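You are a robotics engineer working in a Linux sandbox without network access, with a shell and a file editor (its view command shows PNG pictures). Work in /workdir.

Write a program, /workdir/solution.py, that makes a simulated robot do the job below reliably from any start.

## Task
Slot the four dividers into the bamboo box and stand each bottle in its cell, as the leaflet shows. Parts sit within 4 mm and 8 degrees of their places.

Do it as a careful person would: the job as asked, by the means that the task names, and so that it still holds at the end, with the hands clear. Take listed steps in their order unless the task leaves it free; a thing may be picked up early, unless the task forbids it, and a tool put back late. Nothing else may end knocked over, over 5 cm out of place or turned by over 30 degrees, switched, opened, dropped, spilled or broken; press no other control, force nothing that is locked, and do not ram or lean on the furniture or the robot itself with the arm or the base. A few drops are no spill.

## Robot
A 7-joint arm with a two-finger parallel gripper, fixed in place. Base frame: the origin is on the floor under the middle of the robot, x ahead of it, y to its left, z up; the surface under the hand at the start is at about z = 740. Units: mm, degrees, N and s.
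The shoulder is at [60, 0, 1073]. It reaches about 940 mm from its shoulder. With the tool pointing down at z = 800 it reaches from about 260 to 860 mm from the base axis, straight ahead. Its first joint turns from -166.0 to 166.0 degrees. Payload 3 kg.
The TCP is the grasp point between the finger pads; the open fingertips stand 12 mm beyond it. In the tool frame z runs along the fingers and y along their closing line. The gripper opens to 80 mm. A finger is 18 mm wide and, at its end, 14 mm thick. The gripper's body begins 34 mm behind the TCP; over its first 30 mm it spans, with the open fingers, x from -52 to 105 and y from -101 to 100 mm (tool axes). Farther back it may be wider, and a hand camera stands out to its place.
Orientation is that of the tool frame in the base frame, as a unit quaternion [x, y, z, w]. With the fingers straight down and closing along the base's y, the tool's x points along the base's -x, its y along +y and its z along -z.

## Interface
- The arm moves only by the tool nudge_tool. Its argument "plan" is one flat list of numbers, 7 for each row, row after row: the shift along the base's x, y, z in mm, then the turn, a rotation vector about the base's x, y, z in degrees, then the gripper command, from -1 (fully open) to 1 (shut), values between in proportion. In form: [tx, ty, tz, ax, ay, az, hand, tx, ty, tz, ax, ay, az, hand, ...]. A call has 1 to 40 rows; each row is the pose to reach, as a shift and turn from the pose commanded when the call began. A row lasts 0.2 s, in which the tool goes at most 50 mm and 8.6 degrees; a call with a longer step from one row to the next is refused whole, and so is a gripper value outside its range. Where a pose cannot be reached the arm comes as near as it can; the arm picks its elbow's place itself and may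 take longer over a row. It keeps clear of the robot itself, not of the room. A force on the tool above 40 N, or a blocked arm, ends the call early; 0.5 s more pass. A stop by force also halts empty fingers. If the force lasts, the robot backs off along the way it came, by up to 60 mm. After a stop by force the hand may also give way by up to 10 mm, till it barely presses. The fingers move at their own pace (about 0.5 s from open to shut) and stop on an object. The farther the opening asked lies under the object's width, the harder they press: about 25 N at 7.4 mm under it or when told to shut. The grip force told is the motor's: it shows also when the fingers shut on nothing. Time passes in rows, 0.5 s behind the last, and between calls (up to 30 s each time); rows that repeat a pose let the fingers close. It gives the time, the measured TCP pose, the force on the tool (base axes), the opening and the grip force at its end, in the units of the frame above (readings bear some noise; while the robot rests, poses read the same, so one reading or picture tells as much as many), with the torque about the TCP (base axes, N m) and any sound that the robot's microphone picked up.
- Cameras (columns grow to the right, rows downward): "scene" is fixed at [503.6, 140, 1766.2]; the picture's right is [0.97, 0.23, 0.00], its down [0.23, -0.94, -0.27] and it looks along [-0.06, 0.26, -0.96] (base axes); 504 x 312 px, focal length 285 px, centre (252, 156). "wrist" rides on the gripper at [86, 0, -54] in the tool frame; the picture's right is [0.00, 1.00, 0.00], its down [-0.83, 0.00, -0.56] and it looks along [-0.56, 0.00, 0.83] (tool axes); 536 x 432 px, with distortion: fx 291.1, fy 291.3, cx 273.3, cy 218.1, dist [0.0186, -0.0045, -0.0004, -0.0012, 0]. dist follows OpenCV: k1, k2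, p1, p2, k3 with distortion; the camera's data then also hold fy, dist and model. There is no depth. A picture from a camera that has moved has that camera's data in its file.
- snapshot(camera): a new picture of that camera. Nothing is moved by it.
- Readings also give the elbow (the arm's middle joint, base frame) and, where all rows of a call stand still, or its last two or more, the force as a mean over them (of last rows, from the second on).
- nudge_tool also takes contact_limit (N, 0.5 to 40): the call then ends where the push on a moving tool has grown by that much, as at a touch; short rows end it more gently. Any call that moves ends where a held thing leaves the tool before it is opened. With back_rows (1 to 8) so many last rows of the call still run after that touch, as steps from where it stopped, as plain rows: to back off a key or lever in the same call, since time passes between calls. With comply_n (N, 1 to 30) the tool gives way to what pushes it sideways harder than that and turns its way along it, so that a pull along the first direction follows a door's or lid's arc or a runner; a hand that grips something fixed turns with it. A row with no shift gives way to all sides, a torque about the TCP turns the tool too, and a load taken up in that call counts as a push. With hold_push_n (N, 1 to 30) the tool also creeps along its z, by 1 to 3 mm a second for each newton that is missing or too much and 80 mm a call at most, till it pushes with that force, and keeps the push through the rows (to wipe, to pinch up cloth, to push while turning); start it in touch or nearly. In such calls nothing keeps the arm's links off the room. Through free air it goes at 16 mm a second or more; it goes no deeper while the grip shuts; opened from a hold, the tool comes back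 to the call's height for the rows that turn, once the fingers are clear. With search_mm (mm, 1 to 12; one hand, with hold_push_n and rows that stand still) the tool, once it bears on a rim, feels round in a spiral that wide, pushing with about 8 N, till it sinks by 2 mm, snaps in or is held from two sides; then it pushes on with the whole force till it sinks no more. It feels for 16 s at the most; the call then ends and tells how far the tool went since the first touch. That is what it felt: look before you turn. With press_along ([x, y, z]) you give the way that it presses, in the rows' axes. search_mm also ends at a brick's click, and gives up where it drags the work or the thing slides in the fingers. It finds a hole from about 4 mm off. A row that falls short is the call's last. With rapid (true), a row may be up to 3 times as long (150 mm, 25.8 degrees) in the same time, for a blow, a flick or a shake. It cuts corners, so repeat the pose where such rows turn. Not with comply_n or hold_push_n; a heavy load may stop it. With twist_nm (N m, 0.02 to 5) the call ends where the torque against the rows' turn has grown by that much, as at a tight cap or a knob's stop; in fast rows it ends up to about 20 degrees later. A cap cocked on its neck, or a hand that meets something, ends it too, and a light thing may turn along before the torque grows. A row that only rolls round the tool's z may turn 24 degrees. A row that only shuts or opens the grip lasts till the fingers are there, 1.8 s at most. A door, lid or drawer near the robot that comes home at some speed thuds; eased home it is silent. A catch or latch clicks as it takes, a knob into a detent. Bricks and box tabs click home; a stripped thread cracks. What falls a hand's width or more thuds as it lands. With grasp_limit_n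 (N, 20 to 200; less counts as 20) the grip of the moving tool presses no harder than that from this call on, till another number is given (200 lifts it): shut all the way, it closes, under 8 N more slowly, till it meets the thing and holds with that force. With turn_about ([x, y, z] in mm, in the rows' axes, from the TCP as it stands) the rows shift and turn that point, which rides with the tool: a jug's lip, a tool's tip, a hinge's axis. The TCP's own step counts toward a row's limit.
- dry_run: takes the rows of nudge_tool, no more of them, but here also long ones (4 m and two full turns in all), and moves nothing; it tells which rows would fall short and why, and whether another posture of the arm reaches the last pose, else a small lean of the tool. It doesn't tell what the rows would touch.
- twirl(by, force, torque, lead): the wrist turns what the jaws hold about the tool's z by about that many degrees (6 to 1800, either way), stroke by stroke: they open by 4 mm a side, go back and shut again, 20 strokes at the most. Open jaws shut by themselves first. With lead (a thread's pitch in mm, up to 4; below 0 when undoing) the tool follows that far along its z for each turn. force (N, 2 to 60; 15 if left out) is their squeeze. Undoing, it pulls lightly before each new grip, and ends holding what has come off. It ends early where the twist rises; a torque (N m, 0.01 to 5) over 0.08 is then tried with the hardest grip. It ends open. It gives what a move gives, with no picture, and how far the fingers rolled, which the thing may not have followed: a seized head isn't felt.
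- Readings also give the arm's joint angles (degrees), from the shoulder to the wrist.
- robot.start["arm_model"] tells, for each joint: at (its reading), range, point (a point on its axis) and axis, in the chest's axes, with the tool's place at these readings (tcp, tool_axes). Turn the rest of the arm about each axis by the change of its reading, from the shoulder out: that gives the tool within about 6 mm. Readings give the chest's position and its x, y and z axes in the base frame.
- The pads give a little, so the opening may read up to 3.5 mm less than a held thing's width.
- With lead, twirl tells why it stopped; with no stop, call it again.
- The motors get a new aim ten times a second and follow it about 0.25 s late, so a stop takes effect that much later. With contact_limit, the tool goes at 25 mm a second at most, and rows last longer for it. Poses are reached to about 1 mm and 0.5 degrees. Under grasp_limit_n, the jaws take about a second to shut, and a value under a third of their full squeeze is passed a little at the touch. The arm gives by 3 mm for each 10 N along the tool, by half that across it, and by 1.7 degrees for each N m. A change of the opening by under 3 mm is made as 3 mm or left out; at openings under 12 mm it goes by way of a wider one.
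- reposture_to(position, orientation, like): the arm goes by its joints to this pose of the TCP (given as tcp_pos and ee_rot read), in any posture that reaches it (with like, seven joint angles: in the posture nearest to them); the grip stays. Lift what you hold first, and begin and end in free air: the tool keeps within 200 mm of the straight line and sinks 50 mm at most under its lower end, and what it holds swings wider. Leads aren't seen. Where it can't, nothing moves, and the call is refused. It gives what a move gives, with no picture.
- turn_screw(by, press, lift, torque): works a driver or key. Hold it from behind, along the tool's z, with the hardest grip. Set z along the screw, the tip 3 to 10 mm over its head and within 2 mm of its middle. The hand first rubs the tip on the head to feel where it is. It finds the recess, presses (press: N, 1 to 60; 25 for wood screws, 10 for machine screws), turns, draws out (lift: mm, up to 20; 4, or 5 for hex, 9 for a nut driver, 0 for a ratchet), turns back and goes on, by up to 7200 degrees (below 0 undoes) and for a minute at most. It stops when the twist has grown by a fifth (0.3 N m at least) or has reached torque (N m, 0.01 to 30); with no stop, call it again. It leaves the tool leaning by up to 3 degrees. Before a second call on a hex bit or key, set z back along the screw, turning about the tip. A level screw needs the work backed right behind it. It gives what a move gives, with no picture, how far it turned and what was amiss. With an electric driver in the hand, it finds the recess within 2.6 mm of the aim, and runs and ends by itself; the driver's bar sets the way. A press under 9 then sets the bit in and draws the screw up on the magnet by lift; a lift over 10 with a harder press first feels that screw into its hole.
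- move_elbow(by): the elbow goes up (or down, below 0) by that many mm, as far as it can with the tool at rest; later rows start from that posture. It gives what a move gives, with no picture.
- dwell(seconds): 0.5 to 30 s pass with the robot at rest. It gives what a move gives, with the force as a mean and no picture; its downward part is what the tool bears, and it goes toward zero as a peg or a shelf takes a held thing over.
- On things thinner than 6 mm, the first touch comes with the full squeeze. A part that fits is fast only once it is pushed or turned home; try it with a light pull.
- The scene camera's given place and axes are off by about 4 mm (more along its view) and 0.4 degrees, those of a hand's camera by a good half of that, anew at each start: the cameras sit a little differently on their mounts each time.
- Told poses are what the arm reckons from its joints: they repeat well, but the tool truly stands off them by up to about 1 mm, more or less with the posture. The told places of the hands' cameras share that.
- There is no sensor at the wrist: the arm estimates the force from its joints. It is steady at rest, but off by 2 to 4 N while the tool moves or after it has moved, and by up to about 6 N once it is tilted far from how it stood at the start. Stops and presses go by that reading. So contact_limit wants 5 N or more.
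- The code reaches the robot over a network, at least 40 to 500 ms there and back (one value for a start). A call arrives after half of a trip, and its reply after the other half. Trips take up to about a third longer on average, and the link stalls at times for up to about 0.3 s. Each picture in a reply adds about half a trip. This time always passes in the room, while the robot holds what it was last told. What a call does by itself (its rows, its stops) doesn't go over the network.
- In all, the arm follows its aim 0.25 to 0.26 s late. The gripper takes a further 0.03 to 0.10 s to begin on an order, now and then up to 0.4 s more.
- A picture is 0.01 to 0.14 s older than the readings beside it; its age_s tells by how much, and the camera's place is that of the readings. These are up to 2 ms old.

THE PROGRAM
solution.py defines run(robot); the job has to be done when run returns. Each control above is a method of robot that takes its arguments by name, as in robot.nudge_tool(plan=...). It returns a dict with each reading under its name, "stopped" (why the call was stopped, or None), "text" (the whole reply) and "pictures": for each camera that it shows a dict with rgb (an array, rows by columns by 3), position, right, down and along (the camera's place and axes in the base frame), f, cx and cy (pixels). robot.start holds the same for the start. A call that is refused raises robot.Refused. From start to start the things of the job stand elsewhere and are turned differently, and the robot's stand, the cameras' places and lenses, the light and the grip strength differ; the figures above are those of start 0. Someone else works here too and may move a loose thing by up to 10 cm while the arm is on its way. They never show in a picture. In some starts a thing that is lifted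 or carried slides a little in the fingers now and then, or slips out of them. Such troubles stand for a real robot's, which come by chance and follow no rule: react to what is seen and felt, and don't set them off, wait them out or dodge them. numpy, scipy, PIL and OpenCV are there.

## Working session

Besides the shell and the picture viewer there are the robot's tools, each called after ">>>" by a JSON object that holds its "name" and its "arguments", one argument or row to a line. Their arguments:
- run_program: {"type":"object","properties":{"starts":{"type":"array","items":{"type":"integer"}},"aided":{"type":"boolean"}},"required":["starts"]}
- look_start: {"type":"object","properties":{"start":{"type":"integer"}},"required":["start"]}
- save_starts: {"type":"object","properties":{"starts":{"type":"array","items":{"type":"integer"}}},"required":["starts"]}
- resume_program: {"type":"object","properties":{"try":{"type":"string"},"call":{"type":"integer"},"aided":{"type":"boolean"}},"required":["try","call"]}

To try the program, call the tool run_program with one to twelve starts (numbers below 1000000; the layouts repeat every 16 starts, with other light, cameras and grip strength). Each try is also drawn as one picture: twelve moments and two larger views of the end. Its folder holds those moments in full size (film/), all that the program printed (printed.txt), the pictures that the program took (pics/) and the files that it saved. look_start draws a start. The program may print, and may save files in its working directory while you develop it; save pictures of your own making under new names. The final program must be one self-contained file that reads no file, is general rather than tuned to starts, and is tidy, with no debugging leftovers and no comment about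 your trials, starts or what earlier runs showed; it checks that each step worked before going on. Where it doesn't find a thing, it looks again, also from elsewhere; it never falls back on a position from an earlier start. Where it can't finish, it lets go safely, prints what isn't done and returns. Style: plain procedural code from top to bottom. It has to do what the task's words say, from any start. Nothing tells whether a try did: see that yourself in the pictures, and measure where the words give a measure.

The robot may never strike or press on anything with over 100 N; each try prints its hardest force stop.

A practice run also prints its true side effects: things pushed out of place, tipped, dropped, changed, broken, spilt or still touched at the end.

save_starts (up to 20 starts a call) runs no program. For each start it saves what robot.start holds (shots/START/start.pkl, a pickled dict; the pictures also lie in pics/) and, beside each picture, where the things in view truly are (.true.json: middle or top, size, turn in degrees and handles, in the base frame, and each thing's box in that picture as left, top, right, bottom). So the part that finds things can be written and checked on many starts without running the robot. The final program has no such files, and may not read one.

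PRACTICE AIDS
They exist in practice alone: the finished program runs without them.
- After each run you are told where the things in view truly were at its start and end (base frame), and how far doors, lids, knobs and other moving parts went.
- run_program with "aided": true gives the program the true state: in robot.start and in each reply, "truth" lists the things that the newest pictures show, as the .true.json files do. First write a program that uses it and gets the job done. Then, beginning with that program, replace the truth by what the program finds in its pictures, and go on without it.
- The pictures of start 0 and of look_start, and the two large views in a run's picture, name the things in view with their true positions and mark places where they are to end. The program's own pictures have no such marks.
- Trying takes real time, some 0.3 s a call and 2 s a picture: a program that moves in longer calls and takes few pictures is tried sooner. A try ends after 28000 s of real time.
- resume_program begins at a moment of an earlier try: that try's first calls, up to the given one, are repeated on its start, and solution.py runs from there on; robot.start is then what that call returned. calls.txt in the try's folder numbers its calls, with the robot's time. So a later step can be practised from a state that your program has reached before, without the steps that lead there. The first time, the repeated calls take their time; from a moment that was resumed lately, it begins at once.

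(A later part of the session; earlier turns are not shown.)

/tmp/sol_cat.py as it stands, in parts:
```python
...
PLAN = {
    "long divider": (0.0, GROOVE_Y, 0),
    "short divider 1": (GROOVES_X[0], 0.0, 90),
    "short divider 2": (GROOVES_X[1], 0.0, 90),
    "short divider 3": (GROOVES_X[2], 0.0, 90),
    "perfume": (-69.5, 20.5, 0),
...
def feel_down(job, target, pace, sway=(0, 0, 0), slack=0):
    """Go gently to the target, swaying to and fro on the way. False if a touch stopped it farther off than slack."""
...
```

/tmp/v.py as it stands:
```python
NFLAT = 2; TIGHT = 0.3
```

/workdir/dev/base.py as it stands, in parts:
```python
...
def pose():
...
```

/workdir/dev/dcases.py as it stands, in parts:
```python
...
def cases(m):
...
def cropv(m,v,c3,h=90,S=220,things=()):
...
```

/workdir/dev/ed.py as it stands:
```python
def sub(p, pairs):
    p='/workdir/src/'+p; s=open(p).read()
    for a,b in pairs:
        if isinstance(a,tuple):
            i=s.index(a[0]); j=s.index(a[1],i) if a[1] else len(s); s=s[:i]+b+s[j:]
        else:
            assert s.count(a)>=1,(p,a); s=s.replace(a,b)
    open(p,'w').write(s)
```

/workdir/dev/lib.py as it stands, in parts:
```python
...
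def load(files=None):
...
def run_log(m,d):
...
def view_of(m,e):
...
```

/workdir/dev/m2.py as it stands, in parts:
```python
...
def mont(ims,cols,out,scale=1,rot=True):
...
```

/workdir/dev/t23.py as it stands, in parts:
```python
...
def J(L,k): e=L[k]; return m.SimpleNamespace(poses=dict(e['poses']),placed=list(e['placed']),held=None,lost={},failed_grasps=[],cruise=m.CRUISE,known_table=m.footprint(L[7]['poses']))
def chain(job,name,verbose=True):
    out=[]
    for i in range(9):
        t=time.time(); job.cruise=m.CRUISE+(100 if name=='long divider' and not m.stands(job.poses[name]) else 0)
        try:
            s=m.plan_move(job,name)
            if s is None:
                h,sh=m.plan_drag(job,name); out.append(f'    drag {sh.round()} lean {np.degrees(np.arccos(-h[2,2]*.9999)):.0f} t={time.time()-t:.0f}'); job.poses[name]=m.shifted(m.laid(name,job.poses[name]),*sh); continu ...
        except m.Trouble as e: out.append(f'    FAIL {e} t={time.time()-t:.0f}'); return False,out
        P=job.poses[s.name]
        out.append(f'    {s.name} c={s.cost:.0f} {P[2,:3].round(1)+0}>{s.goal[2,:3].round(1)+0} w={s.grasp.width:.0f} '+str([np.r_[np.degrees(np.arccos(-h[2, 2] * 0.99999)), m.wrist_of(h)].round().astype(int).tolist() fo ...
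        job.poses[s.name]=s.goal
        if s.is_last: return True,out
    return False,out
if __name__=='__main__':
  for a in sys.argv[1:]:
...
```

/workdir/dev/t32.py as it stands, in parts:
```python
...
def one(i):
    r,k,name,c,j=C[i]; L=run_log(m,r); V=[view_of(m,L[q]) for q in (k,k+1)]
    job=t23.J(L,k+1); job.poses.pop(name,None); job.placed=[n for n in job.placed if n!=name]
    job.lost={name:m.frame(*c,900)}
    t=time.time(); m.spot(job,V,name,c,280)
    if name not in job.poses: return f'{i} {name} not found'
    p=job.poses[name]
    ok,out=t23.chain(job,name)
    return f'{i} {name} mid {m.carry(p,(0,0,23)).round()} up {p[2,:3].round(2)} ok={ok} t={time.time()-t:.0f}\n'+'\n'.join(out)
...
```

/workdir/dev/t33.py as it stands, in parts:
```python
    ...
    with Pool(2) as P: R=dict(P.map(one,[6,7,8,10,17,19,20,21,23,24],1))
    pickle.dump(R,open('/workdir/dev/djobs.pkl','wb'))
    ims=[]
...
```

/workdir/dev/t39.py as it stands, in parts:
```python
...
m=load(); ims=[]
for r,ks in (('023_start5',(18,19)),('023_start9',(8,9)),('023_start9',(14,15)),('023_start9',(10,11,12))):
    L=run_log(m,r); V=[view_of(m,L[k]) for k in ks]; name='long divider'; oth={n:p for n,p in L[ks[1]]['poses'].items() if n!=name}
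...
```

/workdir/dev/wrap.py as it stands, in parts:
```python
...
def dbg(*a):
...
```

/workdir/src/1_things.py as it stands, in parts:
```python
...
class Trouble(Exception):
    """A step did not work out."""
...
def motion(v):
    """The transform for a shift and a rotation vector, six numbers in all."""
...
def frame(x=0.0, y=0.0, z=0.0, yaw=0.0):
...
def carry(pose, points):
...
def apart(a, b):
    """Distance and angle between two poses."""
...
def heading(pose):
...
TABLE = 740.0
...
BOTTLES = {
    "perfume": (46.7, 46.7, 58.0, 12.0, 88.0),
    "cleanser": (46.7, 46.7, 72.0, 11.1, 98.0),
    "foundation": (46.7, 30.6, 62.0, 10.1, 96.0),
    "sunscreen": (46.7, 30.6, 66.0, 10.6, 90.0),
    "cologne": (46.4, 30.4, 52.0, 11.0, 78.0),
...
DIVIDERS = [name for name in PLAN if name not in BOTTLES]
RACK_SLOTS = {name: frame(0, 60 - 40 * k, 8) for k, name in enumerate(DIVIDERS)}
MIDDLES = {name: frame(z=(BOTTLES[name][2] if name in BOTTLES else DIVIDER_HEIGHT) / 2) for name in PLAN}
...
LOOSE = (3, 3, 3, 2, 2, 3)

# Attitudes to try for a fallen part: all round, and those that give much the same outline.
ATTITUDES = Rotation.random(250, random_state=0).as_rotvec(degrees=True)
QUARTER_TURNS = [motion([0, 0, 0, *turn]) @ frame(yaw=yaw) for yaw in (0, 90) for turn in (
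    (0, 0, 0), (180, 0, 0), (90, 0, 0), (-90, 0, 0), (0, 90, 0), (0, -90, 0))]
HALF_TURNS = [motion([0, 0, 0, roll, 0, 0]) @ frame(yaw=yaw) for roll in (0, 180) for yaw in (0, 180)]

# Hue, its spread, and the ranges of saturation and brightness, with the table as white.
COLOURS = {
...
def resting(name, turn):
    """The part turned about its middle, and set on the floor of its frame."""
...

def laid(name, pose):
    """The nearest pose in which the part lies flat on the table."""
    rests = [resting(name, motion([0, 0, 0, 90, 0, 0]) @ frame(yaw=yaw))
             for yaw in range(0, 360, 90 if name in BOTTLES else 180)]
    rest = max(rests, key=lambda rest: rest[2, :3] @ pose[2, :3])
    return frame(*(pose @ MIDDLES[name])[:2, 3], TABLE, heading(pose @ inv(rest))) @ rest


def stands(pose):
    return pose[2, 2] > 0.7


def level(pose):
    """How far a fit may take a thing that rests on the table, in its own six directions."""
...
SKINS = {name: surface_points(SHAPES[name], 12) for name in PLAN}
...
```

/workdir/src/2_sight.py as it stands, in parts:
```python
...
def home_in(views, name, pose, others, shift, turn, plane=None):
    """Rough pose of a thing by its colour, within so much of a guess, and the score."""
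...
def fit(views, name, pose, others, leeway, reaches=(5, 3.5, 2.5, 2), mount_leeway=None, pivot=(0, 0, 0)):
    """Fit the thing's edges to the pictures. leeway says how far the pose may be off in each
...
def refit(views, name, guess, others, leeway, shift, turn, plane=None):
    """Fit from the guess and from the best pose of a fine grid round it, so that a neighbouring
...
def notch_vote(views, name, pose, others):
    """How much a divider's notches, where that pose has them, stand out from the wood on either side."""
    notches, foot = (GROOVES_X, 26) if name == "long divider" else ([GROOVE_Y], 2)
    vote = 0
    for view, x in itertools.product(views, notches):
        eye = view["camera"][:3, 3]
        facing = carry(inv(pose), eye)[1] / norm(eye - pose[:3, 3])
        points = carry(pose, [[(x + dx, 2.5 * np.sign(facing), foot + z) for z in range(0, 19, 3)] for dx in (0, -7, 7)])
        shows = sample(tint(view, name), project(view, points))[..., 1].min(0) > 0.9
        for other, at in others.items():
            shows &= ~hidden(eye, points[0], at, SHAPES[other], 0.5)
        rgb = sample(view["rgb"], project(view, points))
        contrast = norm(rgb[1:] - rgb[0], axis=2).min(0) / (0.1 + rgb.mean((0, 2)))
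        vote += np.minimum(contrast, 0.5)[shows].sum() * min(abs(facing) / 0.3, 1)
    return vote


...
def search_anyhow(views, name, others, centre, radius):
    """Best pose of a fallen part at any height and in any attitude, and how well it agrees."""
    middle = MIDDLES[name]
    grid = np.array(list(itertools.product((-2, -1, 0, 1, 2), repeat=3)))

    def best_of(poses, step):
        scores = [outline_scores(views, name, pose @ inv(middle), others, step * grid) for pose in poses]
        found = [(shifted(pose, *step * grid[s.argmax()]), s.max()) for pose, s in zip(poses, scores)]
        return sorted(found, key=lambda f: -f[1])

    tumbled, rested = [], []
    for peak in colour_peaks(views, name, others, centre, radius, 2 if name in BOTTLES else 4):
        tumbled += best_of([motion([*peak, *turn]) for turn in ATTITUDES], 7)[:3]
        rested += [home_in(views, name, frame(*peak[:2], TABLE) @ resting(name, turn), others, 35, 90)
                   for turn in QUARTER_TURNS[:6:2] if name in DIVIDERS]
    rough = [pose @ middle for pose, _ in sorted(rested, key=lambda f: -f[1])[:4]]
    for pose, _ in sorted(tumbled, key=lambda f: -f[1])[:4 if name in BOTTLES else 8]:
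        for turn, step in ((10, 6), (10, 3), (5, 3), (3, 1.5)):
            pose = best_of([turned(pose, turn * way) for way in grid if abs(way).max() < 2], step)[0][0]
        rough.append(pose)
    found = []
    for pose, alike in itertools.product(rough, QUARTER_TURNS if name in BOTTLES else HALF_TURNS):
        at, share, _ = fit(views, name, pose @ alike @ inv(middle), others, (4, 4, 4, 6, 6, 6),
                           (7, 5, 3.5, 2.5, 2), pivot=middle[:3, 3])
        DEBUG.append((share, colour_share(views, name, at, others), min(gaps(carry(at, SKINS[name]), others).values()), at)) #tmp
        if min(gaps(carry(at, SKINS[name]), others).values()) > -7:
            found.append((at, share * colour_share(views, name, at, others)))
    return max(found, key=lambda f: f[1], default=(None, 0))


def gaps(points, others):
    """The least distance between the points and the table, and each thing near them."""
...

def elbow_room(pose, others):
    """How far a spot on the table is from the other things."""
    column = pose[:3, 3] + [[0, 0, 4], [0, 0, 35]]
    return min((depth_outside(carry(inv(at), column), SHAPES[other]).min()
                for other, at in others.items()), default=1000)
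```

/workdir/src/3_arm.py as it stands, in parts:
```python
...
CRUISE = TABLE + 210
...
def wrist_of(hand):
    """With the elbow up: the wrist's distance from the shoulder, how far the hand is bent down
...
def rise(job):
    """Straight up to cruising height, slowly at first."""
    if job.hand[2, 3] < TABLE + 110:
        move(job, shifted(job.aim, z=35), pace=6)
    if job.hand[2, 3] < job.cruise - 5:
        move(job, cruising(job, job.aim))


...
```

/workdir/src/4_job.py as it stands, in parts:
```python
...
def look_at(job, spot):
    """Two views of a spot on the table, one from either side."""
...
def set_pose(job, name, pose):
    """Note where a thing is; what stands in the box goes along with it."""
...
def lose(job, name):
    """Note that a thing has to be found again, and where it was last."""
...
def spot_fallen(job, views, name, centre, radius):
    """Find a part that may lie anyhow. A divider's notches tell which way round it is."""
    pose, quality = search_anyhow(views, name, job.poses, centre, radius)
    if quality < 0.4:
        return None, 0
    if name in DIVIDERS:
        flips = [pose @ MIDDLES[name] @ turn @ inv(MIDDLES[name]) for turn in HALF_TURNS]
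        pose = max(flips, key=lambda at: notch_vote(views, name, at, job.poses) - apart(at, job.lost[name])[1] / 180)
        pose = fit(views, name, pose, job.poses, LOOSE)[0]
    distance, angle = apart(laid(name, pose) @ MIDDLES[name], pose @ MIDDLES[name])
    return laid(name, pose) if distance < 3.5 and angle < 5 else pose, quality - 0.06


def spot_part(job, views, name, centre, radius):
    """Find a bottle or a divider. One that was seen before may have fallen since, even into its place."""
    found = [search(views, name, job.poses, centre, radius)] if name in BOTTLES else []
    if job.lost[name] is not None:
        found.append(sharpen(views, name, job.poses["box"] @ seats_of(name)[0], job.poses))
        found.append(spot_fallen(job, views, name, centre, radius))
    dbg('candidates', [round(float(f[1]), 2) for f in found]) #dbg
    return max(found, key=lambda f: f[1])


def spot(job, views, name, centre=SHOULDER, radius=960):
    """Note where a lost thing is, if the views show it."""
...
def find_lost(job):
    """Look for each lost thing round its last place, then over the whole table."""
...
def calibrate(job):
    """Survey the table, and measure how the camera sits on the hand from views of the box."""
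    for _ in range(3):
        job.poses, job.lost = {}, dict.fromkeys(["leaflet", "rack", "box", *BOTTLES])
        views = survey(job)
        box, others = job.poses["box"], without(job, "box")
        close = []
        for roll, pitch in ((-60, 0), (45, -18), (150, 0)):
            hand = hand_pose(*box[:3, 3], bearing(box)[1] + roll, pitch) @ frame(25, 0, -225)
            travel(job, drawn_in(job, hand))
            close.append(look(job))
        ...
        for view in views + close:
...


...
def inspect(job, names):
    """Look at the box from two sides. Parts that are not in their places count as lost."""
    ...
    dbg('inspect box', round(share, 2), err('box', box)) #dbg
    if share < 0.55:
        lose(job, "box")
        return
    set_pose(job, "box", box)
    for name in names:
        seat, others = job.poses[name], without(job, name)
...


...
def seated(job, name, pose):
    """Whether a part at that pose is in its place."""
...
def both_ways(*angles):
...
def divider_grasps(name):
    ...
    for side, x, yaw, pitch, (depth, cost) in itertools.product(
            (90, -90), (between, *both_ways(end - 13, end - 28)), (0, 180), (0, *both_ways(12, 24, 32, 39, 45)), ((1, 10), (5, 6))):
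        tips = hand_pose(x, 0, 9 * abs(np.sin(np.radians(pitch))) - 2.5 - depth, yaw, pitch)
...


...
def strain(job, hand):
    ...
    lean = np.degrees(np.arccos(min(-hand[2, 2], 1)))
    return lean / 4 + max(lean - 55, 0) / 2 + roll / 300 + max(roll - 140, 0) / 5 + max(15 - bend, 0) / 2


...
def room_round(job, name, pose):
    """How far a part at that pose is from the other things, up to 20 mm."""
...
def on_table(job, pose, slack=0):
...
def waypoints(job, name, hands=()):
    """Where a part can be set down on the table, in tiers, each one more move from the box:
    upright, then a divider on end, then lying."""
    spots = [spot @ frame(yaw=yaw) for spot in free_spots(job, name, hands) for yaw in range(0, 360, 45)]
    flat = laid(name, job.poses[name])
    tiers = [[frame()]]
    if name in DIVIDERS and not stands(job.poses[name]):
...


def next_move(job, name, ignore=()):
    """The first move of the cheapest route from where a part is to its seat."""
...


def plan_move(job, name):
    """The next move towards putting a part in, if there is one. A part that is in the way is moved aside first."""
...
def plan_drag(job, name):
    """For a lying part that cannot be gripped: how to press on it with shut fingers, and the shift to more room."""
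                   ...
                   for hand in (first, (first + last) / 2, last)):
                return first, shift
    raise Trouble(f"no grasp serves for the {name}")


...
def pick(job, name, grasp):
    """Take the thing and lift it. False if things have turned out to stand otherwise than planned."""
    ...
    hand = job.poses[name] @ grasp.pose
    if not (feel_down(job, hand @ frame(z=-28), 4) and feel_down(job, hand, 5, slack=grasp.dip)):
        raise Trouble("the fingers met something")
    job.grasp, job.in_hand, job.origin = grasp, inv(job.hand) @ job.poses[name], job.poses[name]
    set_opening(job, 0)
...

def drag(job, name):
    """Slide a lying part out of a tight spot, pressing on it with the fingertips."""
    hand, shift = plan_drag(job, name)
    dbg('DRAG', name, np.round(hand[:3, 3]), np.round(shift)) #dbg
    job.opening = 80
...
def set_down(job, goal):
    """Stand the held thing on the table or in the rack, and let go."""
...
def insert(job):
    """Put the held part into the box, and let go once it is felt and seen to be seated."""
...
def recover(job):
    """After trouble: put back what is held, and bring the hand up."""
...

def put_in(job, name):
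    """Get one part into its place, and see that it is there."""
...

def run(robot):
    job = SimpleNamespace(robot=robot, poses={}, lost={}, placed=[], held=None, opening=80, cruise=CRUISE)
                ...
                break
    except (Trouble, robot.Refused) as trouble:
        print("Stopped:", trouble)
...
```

```bash
cd /workdir/dev; export OMP_NUM_THREADS=1; sed -i '/#tmp$/d' ../src/2_sight.py; cat > /tmp/e4.py <<'EOF'
import sys; sys.path.insert(0,'/workdir/dev')
from ed import sub
sub('1_things.py',[
(("# Attitudes to try for a fallen part","HALF_TURNS ="),'''# Attitudes to try for a fallen part: all round, and those that give much the same outline.
ATTITUDES = Rotation.random(250, random_state=0).as_rotvec(degrees=True)
UPRIGHT, INVERTED, *ON_FACE = [motion([0, 0, 0, turn, 0, 0]) for turn in (0, 180, 90, -90)]
ON_END = [motion([0, 0, 0, 0, turn, 0]) for turn in (90, -90)]
ANY_SIDE = [UPRIGHT, INVERTED, *ON_FACE, *ON_END]
QUARTER_TURNS = [turn @ frame(yaw=yaw) for yaw in (0, 90) for turn in ANY_SIDE]
'''),
("HALF_TURNS = [motion([0, 0, 0, roll, 0, 0]) @ frame(yaw=yaw) for roll in (0, 180) for yaw in (0, 180)]",
 "HALF_TURNS = [turn @ frame(yaw=yaw) for yaw in (0, 180) for turn in (UPRIGHT, INVERTED)]"),
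(("def laid(name, pose):","def stands("),'''def settled(name, pose, turns):
    """The nearest pose in which the part rests on the table in one of those attitudes."""
    rest = max((resting(name, turn) for turn in turns), key=lambda rest: rest[2, :3] @ pose[2, :3])
    return frame(*(pose @ MIDDLES[name])[:2, 3], TABLE, heading(pose @ inv(rest))) @ rest


def laid(name, pose):
    return settled(name, pose, ON_FACE + ON_END if name in BOTTLES else ON_FACE)


'''),
])
sub('2_sight.py',[
("""    tumbled, rested = [], []
""","""    tumbled = []
    rested = [home_in(views, name, others["rack"] @ slot, others, 15, 2) for slot in RACK_SLOTS.values() if name in DIVIDERS]
"""),
("for turn in QUARTER_TURNS[:6:2] if","for turn in (UPRIGHT, ON_FACE[0], ON_END[0]) if"),
])
sub('4_job.py',[
(("        pose = fit(views, name, pose, job.poses, LOOSE)[0]\n    distance","def spot_part("),'''    pose, share, _ = fit(views, name, pose, job.poses, LOOSE)
    rest = settled(name, pose, ANY_SIDE)
    rest, rest_share, _ = fit(views, name, rest, job.poses, level(rest))
    dbg('fallen', name, 'shares %.2f %.2f' % (share, rest_share), np.round(apart(rest @ MIDDLES[name], pose @ MIDDLES[name]), 1)) #dbg
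    on_top = abs((rest @ MIDDLES[name] - pose @ MIDDLES[name])[2, 3]) < 3.5 and rest_share > share - 0.1
    return rest if on_top else pose, quality - 0.06


'''),
(("    flat = laid(name, job.poses[name])\n    tiers = [[frame()]]","def next_move("),'''    tiers = [spots]
    if name in DIVIDERS and not stands(job.poses[name]):
        topple = 1.7 * SKINS[name][:, 0].max()
        tiers.append([spot @ resting(name, turn) for spot in spots for turn in ON_END
                      if all(on_table(job, spot @ frame(y=y), 20) for y in both_ways(topple))])
    if not stands(job.poses[name]):
        flat = laid(name, job.poses[name])
        tiers.append([spot @ inv(frame(*(flat @ MIDDLES[name])[:2, 3], TABLE)) @ flat for spot in spots])
    return [[pose for pose in tier if room_round(job, name, pose) > 15] for tier in tiers]


'''),
("upright, then a divider on end, then lying.","upright, then a divider on end (where it stays on the table if it topples), then lying."),
("""    if not (feel_down(job, hand @ frame(z=-28), 4) and feel_down(job, hand, 5, slack=grasp.dip)):
        raise Trouble("the fingers met something")
""","""    for back, pace in ((28, 4), (7, 5), (0, 1)) if grasp.dip else ((28, 4), (0, 5)):
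        if not feel_down(job, hand @ frame(z=-back), pace, slack=grasp.dip - back):
            raise Trouble("the fingers met something")
"""),
])
EOF
python3 /tmp/e4.py
cat > t40.py <<'EOF'
from dcases import *
from multiprocessing import Pool
import t23
m=t23.m; C=cases(m)+[('023_start5',18,'long divider',np.array([243,504.]),0),('023_start9',8,'long divider',np.array([417,409.]),0),('023_start9',14,'long divider',np.array([417,430.]),0)]
def one(i):
    r,k,name,c,j=C[i]; L=run_log(m,r); V=[view_of(m,L[q]) for q in (k,k+1)]
    job=t23.J(L,k+1); job.poses.pop(name,None); job.placed=[n for n in job.placed if n!=name]
    job.lost={name:m.frame(*c,900)}
    t=time.time(); m.spot(job,V,name,c,280)
    if name not in job.poses: return f'{i} {name} not found'
    p=job.poses[name]; ok,out=t23.chain(job,name)
    return f'{i} {name[0]} mid {m.carry(p,(0,0,23)).round()} up {p[2,:3].round(2)+0} ok={ok} t={time.time()-t:.0f} '+' | '.join(o.split()[0][:5]+(o[o.index('c='):].split()[0] if 'c=' in o else '') for o in out)
if __name__=='__main__':
    I=[int(a) for a in sys.argv[1:]] or range(len(C))
    with Pool(2) as P:
        for r in P.imap(one,I,1): print(r,flush=True)
EOF
timeout 575 python3 t40.py 25 26 27 0 3 6 7 8 10 13 14 15 17 18 19 20 21 23
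```

```text
25 l mid [220. 481. 763.] up [0. 0. 1.] ok=True t=34 longc=0
26 l mid [421. 415. 741.] up [0.   0.99 0.16] ok=True t=44 drag | longc=116 | longc=56 | longc=0
27 l mid [414. 441. 742.] up [0. 1. 0.] ok=True t=35 longc=116 | longc=56 | longc=0
0 l mid [328. 468. 792.] up [-0.2   0.02  0.98] ok=True t=29 longc=3
3 s mid [330. 619. 771.] up [0.   0.03 1.  ] ok=True t=23 shortc=4
6 s mid [197. 749. 773.] up [0.01 0.01 1.  ] ok=True t=22 shortc=2
7 s mid [302. 710. 742.] up [ 0. -1.  0.] ok=True t=64 drag | sunscc=0 | shortc=121 | shortc=55 | shortc=1
8 l mid [386. 538. 742.] up [0. 1. 0.] ok=True t=41 longc=164 | longc=117 | longc=55 | longc=0
10 s mid [223. 636. 761.] up [-0.3  -0.95 -0.09] ok=True t=29 shortc=105 | shortc=55 | shortc=1
13 l mid [254. 735. 772.] up [0.   0.03 1.  ] ok=True t=31 longc=1
14 l mid [193. 802. 772.] up [ 0.   -0.17  0.98] ok=True t=28 longc=11
15 s mid [271. 490. 765.] up [0.   0.01 1.  ] ok=True t=21 shortc=1
17 s mid [234. 644. 771.] up [0.02 0.   1.  ] ok=True t=22 shortc=2
18 s mid [355. 495. 763.] up [0. 0. 1.] ok=True t=19 shortc=1
19 l mid [212. 748. 753.] up [0.   0.87 0.49] ok=True t=62 drag | longc=156 | longc=111 | longc=51 | longc=0
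20 s mid [224. 643. 748.] up [ 0.09  0.99 -0.04] ok=True t=28 shortc=115 | shortc=56 | shortc=1
21 s mid [264. 714. 763.] up [-0.02  0.99 -0.14] ok=True t=28 shortc=119 | shortc=56 | shortc=1
23 l mid [337. 626. 747.] up [-0.01 -0.98  0.19] ok=True t=41 drag | longc=125 | longc=54 | longc=0
```

```bash
cd /workdir/dev; export OMP_NUM_THREADS=1; cat > /tmp/e5.py <<'EOF'
import sys; sys.path.insert(0,'/workdir/dev')
from ed import sub
sub('2_sight.py',[
("""        if min(gaps(carry(at, SKINS[name]), others).values()) > -7:
""","""        if is_vacant(name, at, others):
"""),
("def elbow_room(",'''def is_vacant(name, pose, others):
    """Whether a part could be at that pose: not sunk into anything, nor where another part is."""
    core = gaps(carry(pose @ MIDDLES[name], [(x, 0, 0) for x in (-15, 0, 15)]), others)
    return (min(gaps(carry(pose, SKINS[name]), others).values()) > -7
            and all(gap > 1 for other, gap in core.items() if other in PLAN and not (name in DIVIDERS and other == "long divider")))


def elbow_room('''),
])
EOF
python3 /tmp/e5.py; timeout 575 python3 t40.py 6 17 4 12 16 22 24 26
```

```text
6 s mid [391. 747. 763.] up [ 0.  0. -1.] ok=True t=24 shortc=126 | shortc=55 | shortc=1
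17 s mid [391. 561. 742.] up [ 0. -1.  0.] ok=True t=30 shortc=117 | shortc=56 | shortc=1
4 s mid [510. 571. 771.] up [ 0.   -0.01  1.  ] ok=True t=19 shortc=1
12 s mid [133. 673. 770.] up [0.   0.03 1.  ] ok=True t=19 shortc=2
16 s mid [338. 680. 769.] up [ 0.   -0.02  1.  ] ok=True t=19 shortc=2
22 s mid [197. 669. 785.] up [0.   0.04 1.  ] ok=True t=18 shortc=4
24 s mid [148. 746. 771.] up [0.   0.01 1.  ] ok=False t=22 FAIL
26 l mid [421. 415. 741.] up [0.   0.99 0.16] ok=True t=42 drag | longc=116 | longc=56 | longc=0
```

```bash
cd /workdir/dev; export OMP_NUM_THREADS=1; sed -i 's/ if other in PLAN and not (name in DIVIDERS and other == "long divider")))/ if other in PLAN))/' ../src/2_sight.py; cat > t39.py <<'EOF'
from dcases import *
m=load(); ims=[]
L=run_log(m,'023_start9'); V=[view_of(m,L[k]) for k in (8,9)]; name='long divider'; oth={n:p for n,p in L[9]['poses'].items() if n!=name}
p,q=m.search_anyhow(V,name,oth,(417,409),280)
flips=[p@m.MIDDLES[name]@t@m.inv(m.MIDDLES[name]) for t in m.HALF_TURNS]; print([round(m.notch_vote(V,name,f,oth),2) for f in flips])
p,s,_=m.fit(V,name,p,oth,m.LOOSE); r=m.settled(name,p,m.ANY_SIDE); r2,s2,_=m.fit(V,name,r,oth,m.level(r)); r3,s3=m.refit(V,name,r,oth,m.level(r),3,1)
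print(s,s2,s3,[ (x@m.MIDDLES[name])[:3,3] for x in (p,r,r2,r3)],p[2,:3])
mont([cropv(m,v,(421,413,742),110,440,[(name,x,oth)]) for x in (p,r2) for v in V],4,'a.png',1,False)
EOF
python3 t39.py && echo ok
```

```text
[np.float32(21.0), np.float32(1.9), np.float32(1.94), np.float32(1.55)]
0.9389567147613762 0.8257491675915649 0.8257491675915649 [array([420.87, 414.57, 740.87]), array([420.87, 414.57, 742.5 ]), array([420.62, 414.23, 742.5 ]), array([420.62, 414.23, 742.5 ])] [-0.    0.99  0.16]
ok
```

```bash
cd /workdir; sed -i 's/rest_share > share - 0.1$/rest_share > share - 0.18/' src/4_job.py; grep -n "rest_share > share" src/4_job.py; echo "NFLAT = 2; TIGHT = 0.5" > /tmp/v.py; python3 dev/build.py dev/flat_tail.py /tmp/v.py
cat > dev/ev2.sh <<'EOF'
#!/bin/bash
for d in /workdir/runs/$1*; do echo "== $(basename $d)"; grep -E "FORCED|TROUBLE|gone|PLAN.*False|DRAG|spot|thud|passed its" $d/dbg.txt | awk '$3!="p2"' | sed 's/np.float64//g; s/ it slipped out of the fingers/ slip/; s/ divider//; s/ False ups//; s/\. /,/g; s/  */ /g; s/ yaw=.* tilt/ t/' | cut -d' ' -f2- | cut -c1-${2:-110}; done
EOF
chmod +x dev/ev2.sh
```

```text
84:    on_top = abs((rest @ MIDDLES[name] - pose @ MIDDLES[name])[2, 3]) < 3.5 and rest_share > share - 0.18
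1622 lines
```

>>> {"name": "run_program", "arguments": {
  "starts": [0,5,2,11],
  "aided": true
}}

```text
start 0: the program ran to its end; ended at 558 s after 217 calls; force stops 1, the hardest at 40 N; side effects: none; picture: runs/024_start0/film.png
truly, at the start (base frame, mm): bamboo box middle [356.0, 438.0, 759.0], turned -39.0 degrees; long divider middle [290.0, 700.0, 771.0], turned -45.0 degrees; short divider middle [262.0, 672.0, 771.0], turned -45.0 degrees; short divider middle [233.0, 643.0, 771.0], turned -45.0 degrees; short divider middle [205.0, 615.0, 771.0], turned -45.0 degrees; perfume bottle middle [507.0, 611.0, 784.0], turned -62.0 degrees; cleanser bottle middle [536.0, 439.0, 789.0], turned 85.0 degrees; foundation bottle middle [800.0, 297.0, 788.0], turned 88.0 degrees; sunscreen bottle middle [609.0, 370.0, 785.0], turned 18.0 degrees; cologne bottle middle [573.0, 183.0, 779.0], turned -44.0 degrees; hair oil bottle middle [610.0, 492.0, 782.0], turned 50.0 degrees; nail polish bottle middle [707.0, 440.0, 780.0], turned 155.0 degrees; nail polish bottle middle [344.0, 300.0, 780.0], turned -128.0 degrees
truly, at the end (base frame, mm): bamboo box middle [357.0, 436.0, 759.0], turned -39.0 degrees; long divider middle [352.0, 430.0, 771.0], turned -39.0 degrees; short divider middle [325.0, 463.0, 771.0], turned 51.0 degrees; short divider middle [233.0, 643.0, 771.0], turned -45.0 degrees; short divider middle [205.0, 615.0, 771.0], turned -45.0 degrees; perfume bottle middle [507.0, 611.0, 784.0], turned -62.0 degrees; cleanser bottle middle [536.0, 439.0, 789.0], turned 85.0 degrees; foundation bottle middle [800.0, 297.0, 788.0], turned 88.0 degrees; sunscreen bottle middle [609.0, 370.0, 785.0], turned 18.0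 degrees; cologne bottle middle [573.0, 183.0, 779.0], turned -44.0 degrees; hair oil bottle middle [610.0, 492.0, 782.0], turned 50.0 degrees; nail polish bottle middle [707.0, 440.0, 780.0], turned 155.0 degrees; nail polish bottle middle [344.0, 300.0, 780.0], turned -128.0 degrees; leaflet middle [735.0, 630.0, 873.0], turned -45.0 degrees
Stopped: test over
Not done: short divider 2, short divider 3, perfume, cleanser, foundation, sunscreen, cologne, hair oil, red polish, pink polish
cpu 122, time 558, calls 217, pictures 43

start 5: the program ran to its end; ended at 772 s after 269 calls; force stops 0; side effects: none; picture: runs/024_start5/film.png
truly, at the start (base frame, mm): bamboo box middle [442.0, 483.0, 759.0], turned -119.0 degrees; long divider middle [255.0, 735.0, 771.0], turned -45.0 degrees; short divider middle [226.0, 707.0, 771.0], turned -45.0 degrees; short divider middle [198.0, 679.0, 771.0], turned -45.0 degrees; short divider middle [170.0, 651.0, 771.0], turned -45.0 degrees; perfume bottle middle [720.0, 381.0, 784.0], turned 174.0 degrees; cleanser bottle middle [515.0, 296.0, 789.0], turned -107.0 degrees; foundation bottle middle [662.0, 511.0, 788.0], turned 87.0 degrees; sunscreen bottle middle [282.0, 384.0, 785.0], turned 124.0 degrees; cologne bottle middle [625.0, 266.0, 779.0], turned 18.0 degrees; hair oil bottle middle [774.0, 239.0, 782.0], turned -140.0 degrees; nail polish bottle middle [654.0, 331.0, 780.0], turned 131.0 degrees; nail polish bottle middle [656.0, 191.0, 780.0], turned -121.0 degrees
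truly, at the end (base frame, mm): bamboo box middle [441.0, 481.0, 759.0], turned -119.0 degrees; long divider middle [434.0, 486.0, 771.0], turned -119.0 degrees; short divider middle [461.0, 518.0, 771.0], turned -29.0 degrees; short divider middle [198.0, 679.0, 771.0], turned -45.0 degrees; short divider middle [170.0, 651.0, 771.0], turned -45.0 degrees; perfume bottle middle [720.0, 381.0, 784.0], turned 174.0 degrees; cleanser bottle middle [515.0, 296.0, 789.0], turned -107.0 degrees; foundation bottle middle [662.0, 511.0, 788.0], turned 87.0 degrees; sunscreen bottle middle [282.0, 384.0, 785.0], turned 124.0 degrees; cologne bottle middle [625.0, 266.0, 779.0], turned 18.0 degrees; hair oil bottle middle [774.0, 239.0, 782.0], turned -140.0 degrees; nail polish bottle middle [654.0, 331.0, 780.0], turned 131.0 degrees; nail polish bottle middle [656.0, 191.0, 780.0], turned -121.0 degrees; leaflet middle [541.0, 783.0, 873.0], turned -42.0 degrees
Stopped: test over
Not done: short divider 2, short divider 3, perfume, cleanser, foundation, sunscreen, cologne, hair oil, red polish, pink polish
cpu 202, time 772, calls 269, pictures 55

start 2: the program ran to its end; ended at 77 s after 25 calls; force stops 0; side effects: none; picture: runs/024_start2/film.png
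truly, at the start (base frame, mm): bamboo box middle [408.0, 557.0, 759.0], turned 131.0 degrees; long divider middle [219.0, 700.0, 771.0], turned -45.0 degrees; short divider middle [191.0, 672.0, 771.0], turned -45.0 degrees; short divider middle [163.0, 643.0, 771.0], turned -45.0 degrees; short divider middle [134.0, 615.0, 771.0], turned -45.0 degrees; perfume bottle middle [390.0, 408.0, 784.0], turned -18.0 degrees; cleanser bottle middle [777.0, 368.0, 789.0], turned -27.0 degrees; foundation bottle middle [564.0, 127.0, 788.0], turned -136.0 degrees; sunscreen bottle middle [424.0, 328.0, 785.0], turned 98.0 degrees; cologne bottle middle [482.0, 279.0, 779.0], turned -76.0 degrees; hair oil bottle middle [654.0, 384.0, 782.0], turned -87.0 degrees; nail polish bottle middle [324.0, 316.0, 780.0], turned -24.0 degrees; nail polish bottle middle [458.0, 169.0, 780.0], turned 159.0 degrees
truly, at the end (base frame, mm): bamboo box middle [408.0, 557.0, 759.0], turned 131.0 degrees; long divider middle [223.0, 696.0, 771.0], turned -46.0 degrees; short divider middle [191.0, 672.0, 771.0], turned -45.0 degrees; short divider middle [163.0, 643.0, 771.0], turned -45.0 degrees; short divider middle [134.0, 615.0, 771.0], turned -45.0 degrees; perfume bottle middle [390.0, 408.0, 784.0], turned -18.0 degrees; cleanser bottle middle [777.0, 368.0, 789.0], turned -27.0 degrees; foundation bottle middle [564.0, 127.0, 788.0], turned -136.0 degrees; sunscreen bottle middle [424.0, 328.0, 785.0], turned 98.0 degrees; cologne bottle middle [482.0, 279.0, 779.0], turned -76.0 degrees; hair oil bottle middle [654.0, 384.0, 782.0], turned -87.0 degrees; nail polish bottle middle [324.0, 316.0, 780.0], turned -24.0 degrees; nail polish bottle middle [458.0, 169.0, 780.0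], turned 159.0 degrees; leaflet middle [545.0, 741.0, 873.0], turned -30.0 degrees
Stopped: it slipped out of the fingers
Not done: long divider, short divider 1, short divider 2, short divider 3, perfume, cleanser, foundation, sunscreen, cologne, hair oil, red polish, pink polish
cpu 26, time 77, calls 25, pictures 8

start 11: the program ran to its end; ended at 691 s after 253 calls; force stops 0; side effects: none; picture: runs/024_start11/film.png
truly, at the start (base frame, mm): bamboo box middle [561.0, 358.0, 759.0], turned 96.0 degrees; long divider middle [550.0, 590.0, 771.0], turned -90.0 degrees; short divider middle [510.0, 590.0, 771.0], turned -90.0 degrees; short divider middle [470.0, 590.0, 771.0], turned -90.0 degrees; short divider middle [430.0, 590.0, 771.0], turned -90.0 degrees; perfume bottle middle [351.0, 163.0, 784.0], turned 179.0 degrees; cleanser bottle middle [652.0, -160.0, 789.0], turned -86.0 degrees; foundation bottle middle [491.0, -100.0, 788.0], turned -108.0 degrees; sunscreen bottle middle [483.0, 122.0, 785.0], turned -143.0 degrees; cologne bottle middle [574.0, 177.0, 779.0], turned -155.0 degrees; hair oil bottle middle [390.0, 33.0, 782.0], turned 25.0 degrees; nail polish bottle middle [349.0, -46.0, 780.0], turned 104.0 degrees; nail polish bottle middle [404.0, 346.0, 780.0], turned 29.0 degrees; leaflet middle [798.0, 246.0, 873.0], turned -80.0 degrees
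truly, at the end (base frame, mm): bamboo box middle [561.0, 356.0, 759.0], turned 96.0 degrees; long divider middle [569.0, 357.0, 771.0], turned 96.0 degrees; short divider middle [566.0, 315.0, 771.0], turned -174.0 degrees; short divider middle [470.0, 590.0, 771.0], turned -90.0 degrees; short divider middle [430.0, 590.0, 771.0], turned -90.0 degrees; perfume bottle middle [351.0, 163.0, 784.0], turned 179.0 degrees; cleanser bottle middle [652.0, -160.0, 789.0], turned -86.0 degrees; foundation bottle middle [491.0, -100.0, 788.0], turned -108.0 degrees; sunscreen bottle middle [483.0, 122.0, 785.0], turned -143.0 degrees; cologne bottle middle [574.0, 177.0, 779.0], turned -155.0 degrees; hair oil bottle middle [390.0, 33.0, 782.0], turned 25.0 degrees; nail polish bottle middle [349.0, -46.0, 780.0], turned 104.0 degrees; nail polish bottle middle [404.0, 346.0, 780.0], turned 29.0 degrees; leaflet middle [798.0, 246.0, 873.0], turned -80.0 degrees
Stopped: test over
Not done: short divider 2, short divider 3, perfume, cleanser, foundation, sunscreen, cologne, hair oil, red polish, pink polish
cpu 222, time 691, calls 253, pictures 49
```

```bash
cd /workdir; dev/ev2.sh 024; grep -B3 -A2 "passed its" runs/024_start0/dbg.txt | cut -c1-200
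```

```text
== 024_start0
c22 p7 FORCED FLAT long free [527,234,742.]
c35 p9 spot long 0.75 TRUE d=[-1.5 -0.2 0.5] t=90/90.0
c35 p9 PLAN long cost 127 [-0,-1, 0.] [-1, 0, 0.] [500,257,839.] w 46.0 [[24, 460, 1, 69], [66, 657, 54, 77]]
c44 p11 TEXT [474.1, 178.8, 755.0] [-0.5, 1.6, -1.3] stopped in row 7: the force on the tool passed its []
c44 p11 move [ 1.5 2.3 -6.4 -0, 0, 0.1] err [ 0.14 0.04 -1.57 0.03 -0.11 0.22] F [-0.5, 1.6, -1.3] [ 51 29 -22
c55 p12 PLAN long cost 54 [-1, 0, 0.] [0,0,1.] [660,260,740.] w 5 [[54, 578, 56, 13], [36, 685, 59, 93]]
c116 p24 FORCED FLAT short 1 tight [371,588,742.]
c128 p26 spot short 1 0.65 TRUE d=[-0.5 -0.9 0.5] t=90/90.0
c128 p26 PLAN short 1 cost 161 [-0, 1, 0.] [0,1,0.] [669,281,742.] w 46.0 [[0, 611, 38, 83], [0, 603, 37, 90]]
c145 p29 PLAN short 1 cost 122 [0,1,0.] [1,0,0.] [520,257,790.] w 46.0 [[24, 671, 64, 89], [66, 680, 56, 115]]
c166 p32 PLAN short 1 cost 55 [1,0,0.] [0,0,1.] [460,220,740.] w 5 [[54, 595, 54, 17], [36, 469, 37, 107]]
== 024_start11
c22 p7 FORCED FLAT long tight [381,419,742.]
c34 p9 spot long 0.75 TRUE d=[-0.8 -0.2 0.5] t=90/90.0
c34 p9 PLAN long cost 115 [ 0,-1, 0.] [-1, 0, 0.] [597,100,839.] w 46.0 [[39, 493, 19, 51], [51, 507, 27, 86]]
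c57 p12 PLAN long cost 55 [-1, 0, 0.] [0,0,1.] [620, 80,740.] w 5 [[45, 668, 71, 128], [45, 536, 28, 134]]
c67 p15 spot long 0.58 TRUE d=[ 0.8 -0.1 0.5] t=90/90.0
c67 p15 PLAN long cost 112 [-0, 1, 0.] [1,0,0.] [564, 24,839.] w 46.0 [[32, 525, 27, 43], [58, 608, 59, 111]]
c88 p18 PLAN long cost 51 [1,0,0.] [0,0,1.] [580, 0,740.] w 5 [[60, 631, 60, 22], [30, 588, 69, 135]]
c155 p30 FORCED FLAT short 1 tight [690,142,742.]
c168 p32 spot short 1 0.8 TRUE d=[-0.5 -0.2 0.5] t=90/90.0
c168 p32 DRAG short 1 [682,141,757.] [-57,-57, 0.]
c181 p35 spot short 1 0.73 TRUE d=[-0.4 -0.1 0.5] t=90/90.0
c181 p35 PLAN short 1 cost 122 [ 0, 1,-0.] [1,0,0.] [564, 24,790.] w 46.0 [[24, 543, 35, 91], [66, 629, 55, 93
c202 p38 PLAN short 1 cost 55 [1,0,0.] [0,0,1.] [620, 80,740.] w 5 [[54, 616, 65, 24], [36, 519, 25, 92]]
== 024_start2
== 024_start5
c24 p7 FORCED FLAT long free [233,522,742.]
c36 p9 spot long 0.73 TRUE d=[0.4 0.4 0.5] t=90/90.0
c36 p9 PLAN long cost 114 [ 0,-1, 0.] [1,0,0.] [596,416,839.] w 46.0 [[39, 523, 29, 40], [51, 628, 42, 84]]
c61 p12 PLAN long cost 54 [1,0,0.] [0,0,1.] [220,480,740.] w 5 [[36, 580, 16, 37], [54, 473, 17, 53]]
c70 p15 spot long 0.0 TRUE d=[-178.7 -33.3 -14,] t=90/0.0
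c77 p18 spot long 0.55 TRUE d=[ 1.2 -0.2 -2,] t=90/92.8
c77 p18 PLAN long cost 101 [ 0.4 0.9 -0,] [1,0,0.] [303,520,839.] w 46.0 [[20, 612, 48, 84], [45, 648, 71, 29]
c98 p21 PLAN long cost 53 [1,0,0.] [0,0,1.] [220,480,740.] w 5 [[60, 488, 10, 66], [30, 562, 62, 121]]
c156 p33 FORCED FLAT short 1 free [284,466,742.]
c168 p35 spot short 1 0.73 TRUE d=[206.7 -81.7 -28.5] t=0/90.0
c168 p35 PLAN short 1 cost 115 [ 0,-1, 0.] [-1, 0, 0.] [296,504,790.] w 46.0 [[39, 498, 21, 49], [51, 671, 70,
c189 p38 PLAN short 1 cost 55 [-1, 0, 0.] [0,0,1.] [280,520,740.] w 5 [[54, 597, 48, 22], [36, 650, 78, 122]]
c198 p41 spot short 1 0.76 TRUE d=[ 52.2 1.6 -162.5] t=90/90.0
c198 p41 PLAN short 1 cost 119 [ 0,-1,-0.] [1,0,0.] [204,464,790.] w 46.0 [[24, 531, 51, 121], [66, 587, 48, 2
c219 p44 PLAN short 1 cost 54 [1,0,0.] [0,0,1.] [280,520,740.] w 5 [[60, 647, 68, 71], [30, 598, 67, 122]]
145 c41 p11 measure long divider 0.94 TRUE d=[-0.5  0.3  0.5] yaw=-92.7 tilt=90/90.0
146 c42 p11 move [  3.5   5.4 -12.9  -0.1   0.    0.1] err [ 0.2   0.13  0.46  0.03 -0.11  0.22] F [-1.8, -0.8, -1.3] [  51   24  -22  142  112   18 -130] w 56.1 
148 c43 p11 move [  5.2   6.8 -19.   -0.    0.    0.1] err [-0.33 -0.51  0.16  0.03 -0.11  0.22] F [0.4, -0.8, -0.6] [  51   28  -22  139  116   20 -132] w 56.1 
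148 c44 p11 TEXT [474.1, 178.8, 755.0] [-0.5, 1.6, -1.3] stopped in row 7: the force on the tool passed its []
150 c44 p11 move [ 1.5  2.3 -6.4 -0.   0.   0.1] err [ 0.14  0.04 -1.57  0.03 -0.11  0.22] F [-0.5, 1.6, -1.3] [  51   29  -22  138  116   20 -132] w 56.1 stopped in row 7: the force on the tool passe
152 c45 p11 move [0. 0. 0. 0. 0. 0.] err [-0.01 -0.08  0.12  0.07 -0.11  0.09] F [-0.7, 1.7, -0.5] [  51   29  -22  138  116   20 -132] w 45.0 
152 c45 p11 shut 45.0 25.7 [-0.7, 1.7, -0.5]
```

```bash
cd /workdir; f() { awk -v a=$2 -v b=$3 '{c=substr($2,2)+0; if(c>=a&&c<=b) print}' runs/$1/dbg.txt | grep -v "TEXT\|ELBOW" | sed 's/\[ *[-0-9]* *[-0-9]* *[-0-9]* *[-0-9]* *[-0-9]* *[-0-9]* *[-0-9]*\] w/w/; s/stopped in row/STOP/; s/: the force.*//; s/  */ /g' | cut -d' ' -f2- | cut -c1-150; }; f 024_start5 51 61; echo; f 024_start11 52 57; echo; f 024_start5 184 189; echo STOOD; f 024_start11 83 88
```

```text
c52 p11 move [-0.1 0.1 0.2 23.3 23.4 -0.1] err [-0.23 0.46 -0.67 -0.17 0.23 -0.3 ] F [0.4, -1.9, -0.7] w 44.7 
c53 p12 held long divider 0.85 change [ 0.4 0.29 0.15 -0.34 -0.23 0.07] TRUE d=[-0.1 -0.2 0.4] yaw=-130.0 tilt=90/90.2
c54 p12 move [ -0.1 -0.4 0.3 -23.2 -23.4 0.3] err [-0.12 -0.42 0.07 -0.1 -0.32 0.02] F [-1.0, -2.0, -0.5] w 44.7 
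c56 p12 move [-101.7 102.6 -0.5 -0.1 -0.1 -0. ] err [-0.38 -0.18 0.86 0.17 0.06 -0.04] F [0.8, -1.3, -1.1] w 44.7 
c57 p12 move [ 0.1 -0.2 0.2 23.1 23.8 -0.1] err [-0.05 -0.18 0.22 0.06 0.03 0.15] F [-0.1, -1.4, -0.2] w 44.7 
c58 p12 move [ 0. -0.1 -96.9 0. -0. 0.1] err [0.43 0.32 0.16 0.08 0.17 0.09] F [-0.1, 0.3, -0.9] w 44.7 
c59 p12 move [ 0. 0.1 -25.8 0. 0. 0. ] err [-4.6 0.36 -4.44 -0.35 0.13 -0.22] F [0.2, -1.0, 0.3] w 44.7 STOP 18
c60 p12 move [0. 0. 0. 0. 0. 0.] err [-0.41 -0.5 0.66 0.1 -0.04 -0.05] F [-0.5, -1.3, -0.4] w 52.8 
c61 p12 move [ 0. 0. 116.6 0. -0. -0. ] err [0.13 0.45 0.49 0.05 0.13 0.09] F [-0.6, -0.2, -2.3] w 52.8 
c61 p12 PLAN long divider cost 54 False ups [1. 0. 0.] [0. 0. 1.] [220. 480. 740.] w 5 [[36, 580, 16, 37], [54, 473, 17, 53]]
c61 p12 grasp long divider [ 89. 0. 37. -0. -126. -0.] 5 roll 8

c52 p12 move [ 0.7 144.7 -0.2 0. 0.1 1.2] err [-0.12 0.36 0.77 0.15 0. -0.32] F [-3.0, 0.3, 0.4] w 44.8 
c53 p12 move [ 0.1 -0.1 0.2 33.1 1.1 -0.1] err [-0.19 -0.43 -0.24 -0.2 -0.08 0.07] F [-2.8, -0.7, 0.2] w 44.8 
c54 p12 move [ -0.2 0. -97.6 -0. -0.1 -0. ] err [ 0.36 0.36 0.48 -0.06 -0.01 0.19] F [-3.2, -1.3, 0.1] w 44.8 
c55 p12 move [ 0.1 -0.1 -25.8 -0. -0.1 0. ] err [-4.86 -0.1 -4.37 -0.16 0.1 0.15] F [-2.2, -0.8, 1.2] w 44.8 STOP 18
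c56 p12 move [0. 0. 0. 0. 0. 0.] err [-0.26 0.59 0.32 -0. 0. -0. ] F [-2.2, -0.7, 0.6] w 52.8 
c57 p12 move [ 0. 0. 117. -0. 0. 0.] err [ 0.04 0.29 0.12 -0. 0. -0. ] F [-2.1, -0.4, 0.7] w 52.8 
c57 p12 PLAN long divider cost 55 False ups [-1. 0. 0.] [0. 0. 1.] [620. 80. 740.] w 5 [[45, 668, 71, 128], [45, 536, 28, 134]]
c57 p12 grasp long divider [-89. 0. 37. 166.3 -0. 68.88] 5 roll 170

c184 p38 move [ 1.6 0.9 -0. 1.6 -1.6 -0. ] err [ 0.12 0.64 -0.44 0.06 -0.05 -0.09] F [0.0, -0.1, 0.9] w 44.7 
c185 p38 move [ -0.3 0.1 -94.3 -0. -0. -0. ] err [-0.19 -0.28 -0.24 -0.12 0.03 -0.12] F [-0.7, -0.8, 0.6] w 44.7 
c186 p38 move [ 0.1 -0.1 -26.1 -0. 0. -0.1] err [-4.04 -0.61 -4.8 -0.12 0.03 -0.12] F [-1.2, -0.8, 0.8] w 44.7 STOP 18
c187 p38 move [0. 0. 0. 0. 0. 0.] err [-0.87 0.63 0.85 -0. -0. -0. ] F [-1.1, -0.3, 0.1] w 52.8 
c188 p38 move [ 0. 0. 35. -0. 0. 0.] err [0.17 0.41 0.62 0. 0. 0. ] F [-1.1, -1.3, -0.3] w 52.8 
c189 p38 move [ 0. 0. 79.2 -0. -0. 0. ] err [-1.09 0.27 -0.27 0.02 0.12 0.15] F [-0.8, -0.8, -0.4] w 52.8 
c189 p38 PLAN short divider 1 cost 55 False ups [-1. 0. 0.] [0. 0. 1.] [280. 520. 740.] w 5 [[54, 597, 48, 22], [36, 650, 78, 122]]
c189 p38 grasp short divider 1 [-40. 0. 37. 0. 144. 0.] 5 roll 67
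STOOD
c83 p18 move [ 0.6 0.4 0. -0. 0. 2.5] err [-0.11 -0.32 0.17 0.3 -0.01 0.07] F [-2.1, 0.1, -0.3] w 44.8 
c84 p18 move [ -0. -0.1 -196.3 -0. 0. 0.1] err [-0.26 -0.59 -0.27 0.3 -0.01 0.07] F [-2.3, -1.3, -0.9] w 44.8 
c85 p18 move [ -0.2 -0.1 -26.1 -0. 0. 0.1] err [-5.43 0.35 -3.52 -0.15 -0.06 -0.22] F [-0.7, -1.3, -0.4] w 44.8 STOP 17
c86 p18 move [0. 0. 0. 0. 0. 0.] err [ 0.17 -0.42 -0.08 -0. -0. 0. ] F [-0.6, -1.5, -1.4] w 52.8 
c87 p18 move [ 0. 0. 35. -0. 0. 0.] err [ 0.01 -0.26 -0.28 -0.06 0.13 0.03] F [-1.5, 0.1, -0.6] w 52.8 
c88 p18 move [ 0. 0. 180.8 0. -0. -0. ] err [-0.33 -0.56 0.34 -0.04 0.08 0.02] F [-2.8, -1.4, -0.9] w 52.8 
c88 p18 PLAN long divider cost 51 False ups [1. 0. 0.] [0. 0. 1.] [580. 0. 740.] w 5 [[60, 631, 60, 22], [30, 588, 69, 135]]
c88 p18 grasp long divider [ 36. 0. 39. -173.87 0. 46.59] 5 roll 39
```

```bash
cd /workdir/dev; export OMP_NUM_THREADS=1; cat > /tmp/e6.py <<'EOF'
import sys; sys.path.insert(0,'/workdir/dev')
from ed import sub
sub('1_things.py',[
("RACK_SLOTS = {","STAGES = [DIVIDERS[:1], DIVIDERS[1:], list(BOTTLES)]\nRACK_SLOTS = {"),
])
sub('3_arm.py',[("    if job.hand[2, 3] < TABLE + 110:","    if job.hand[2, 3] < job.cruise - 100:")])
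sub('4_job.py',[
("((1, 10), (5, 6))","((0.5, 10), (5, 6))"),
("dip=4.5","dip=4"),
("max(15 - bend, 0) / 2","max(15 - bend, 0) * 0.7"),
("""    if share < 0.55:
        lose(job, "box")
        return
    set_pose(job, "box", box)
""","""    if share > 0.55:
        set_pose(job, "box", box)
    else:
        lose(job, "box")
        find_lost(job)
        views = look_at(job, job.poses["box"])
"""),
("""                return first, shift
    raise Trouble(f"no grasp serves for the {name}")
""","""                return SimpleNamespace(name=name, grasp=None, hand=first, shift=shift)
    return None
"""),
(("def drag(job, name):","    dbg('DRAG'"),'''def drag(job, name, hand, shift):
    """Slide a lying part out of a tight spot, pressing on it with the fingertips."""
'''),
(("def put_in(job, name):","def run(robot):"),'''def carry_out(job, step):
    if step.grasp is None:
        drag(job, step.name, step.hand, step.shift)
    elif pick(job, step.name, step.grasp):
        if step.is_last:
            insert(job)
            inspect(job, [step.name])
        else:
            set_down(job, step.goal)


def put_in(job, name):
    """Get one part into its place, and see that it is there. It is left for later if no move serves."""
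    job.failed_grasps = []
    for _ in range(20):
        find_lost(job)
        if seated(job, name, job.poses[name]):
            if name not in job.placed:
                job.placed.append(name)
            return
        job.cruise = CRUISE + (100 if name == "long divider" and not stands(job.poses[name]) else 0)
        step = plan_move(job, name) or plan_drag(job, name)
        if step is None:
            print(f"{name}: no grasp serves")
            return
        if step.grasp: dbg('PLAN', step.name, 'cost %.0f' % step.cost, step.is_last, 'ups', job.poses[step.name][2, :3].round(1), step.goal[2, :3].round(1), np.round(step.goal[:3, 3]), 'w', step.grasp.width, [np.r_[np.degrees(np.arccos(-h[2, 2] * 0.99999)), wrist_of(h)].round().astype(int).tolist() for h in (job.poses[step.name] @ step.grasp.pose, step.goal @ step.grasp.pose)]) #dbg
        try:
            carry_out(job, step)
        except Trouble as trouble:
            print(f"{step.name}: {trouble}")
            dbg('TROUBLE', step.name, trouble) #dbg
            if step.grasp and step.name not in job.lost:
                job.failed_grasps.append(step.grasp)
            recover(job)
            lose(job, step.name)


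def do_stage(job, names):
    """Put these parts in, and check them all once more."""
    for _ in range(3):
        for name in names:
            if name not in job.placed:
                dbg('=====', name) #dbg
                put_in(job, name)
        inspect(job, [name for name in names if name in job.placed])
        if all(name in job.placed for name in names):
            return
    raise Trouble("a part could not be put in")


'''),
(("        for _ in range(3):\n            for name in PLAN:","    except (Trouble, robot.Refused)"),'''        for names in STAGES:
            do_stage(job, names)
'''),
])
s=open('/workdir/dev/t23.py').read()
s=s.replace("h,sh=m.plan_drag(job,name);","d=m.plan_drag(job,name)\n                if d is None: raise m.Trouble('none')\n                h,sh=d.hand,d.shift;")
open('/workdir/dev/t23.py','w').write(s)
EOF
python3 /tmp/e6.py; cd ..; echo "VICTIMS = list(BOTTLES); NV = 4; FAR = 0.95" > /tmp/v.py; python3 dev/build.py dev/drop_tail.py /tmp/v.py; mkdir -p dev/src_v4; cp src/*.py dev/src_v4/
```

```text
1627 lines
```

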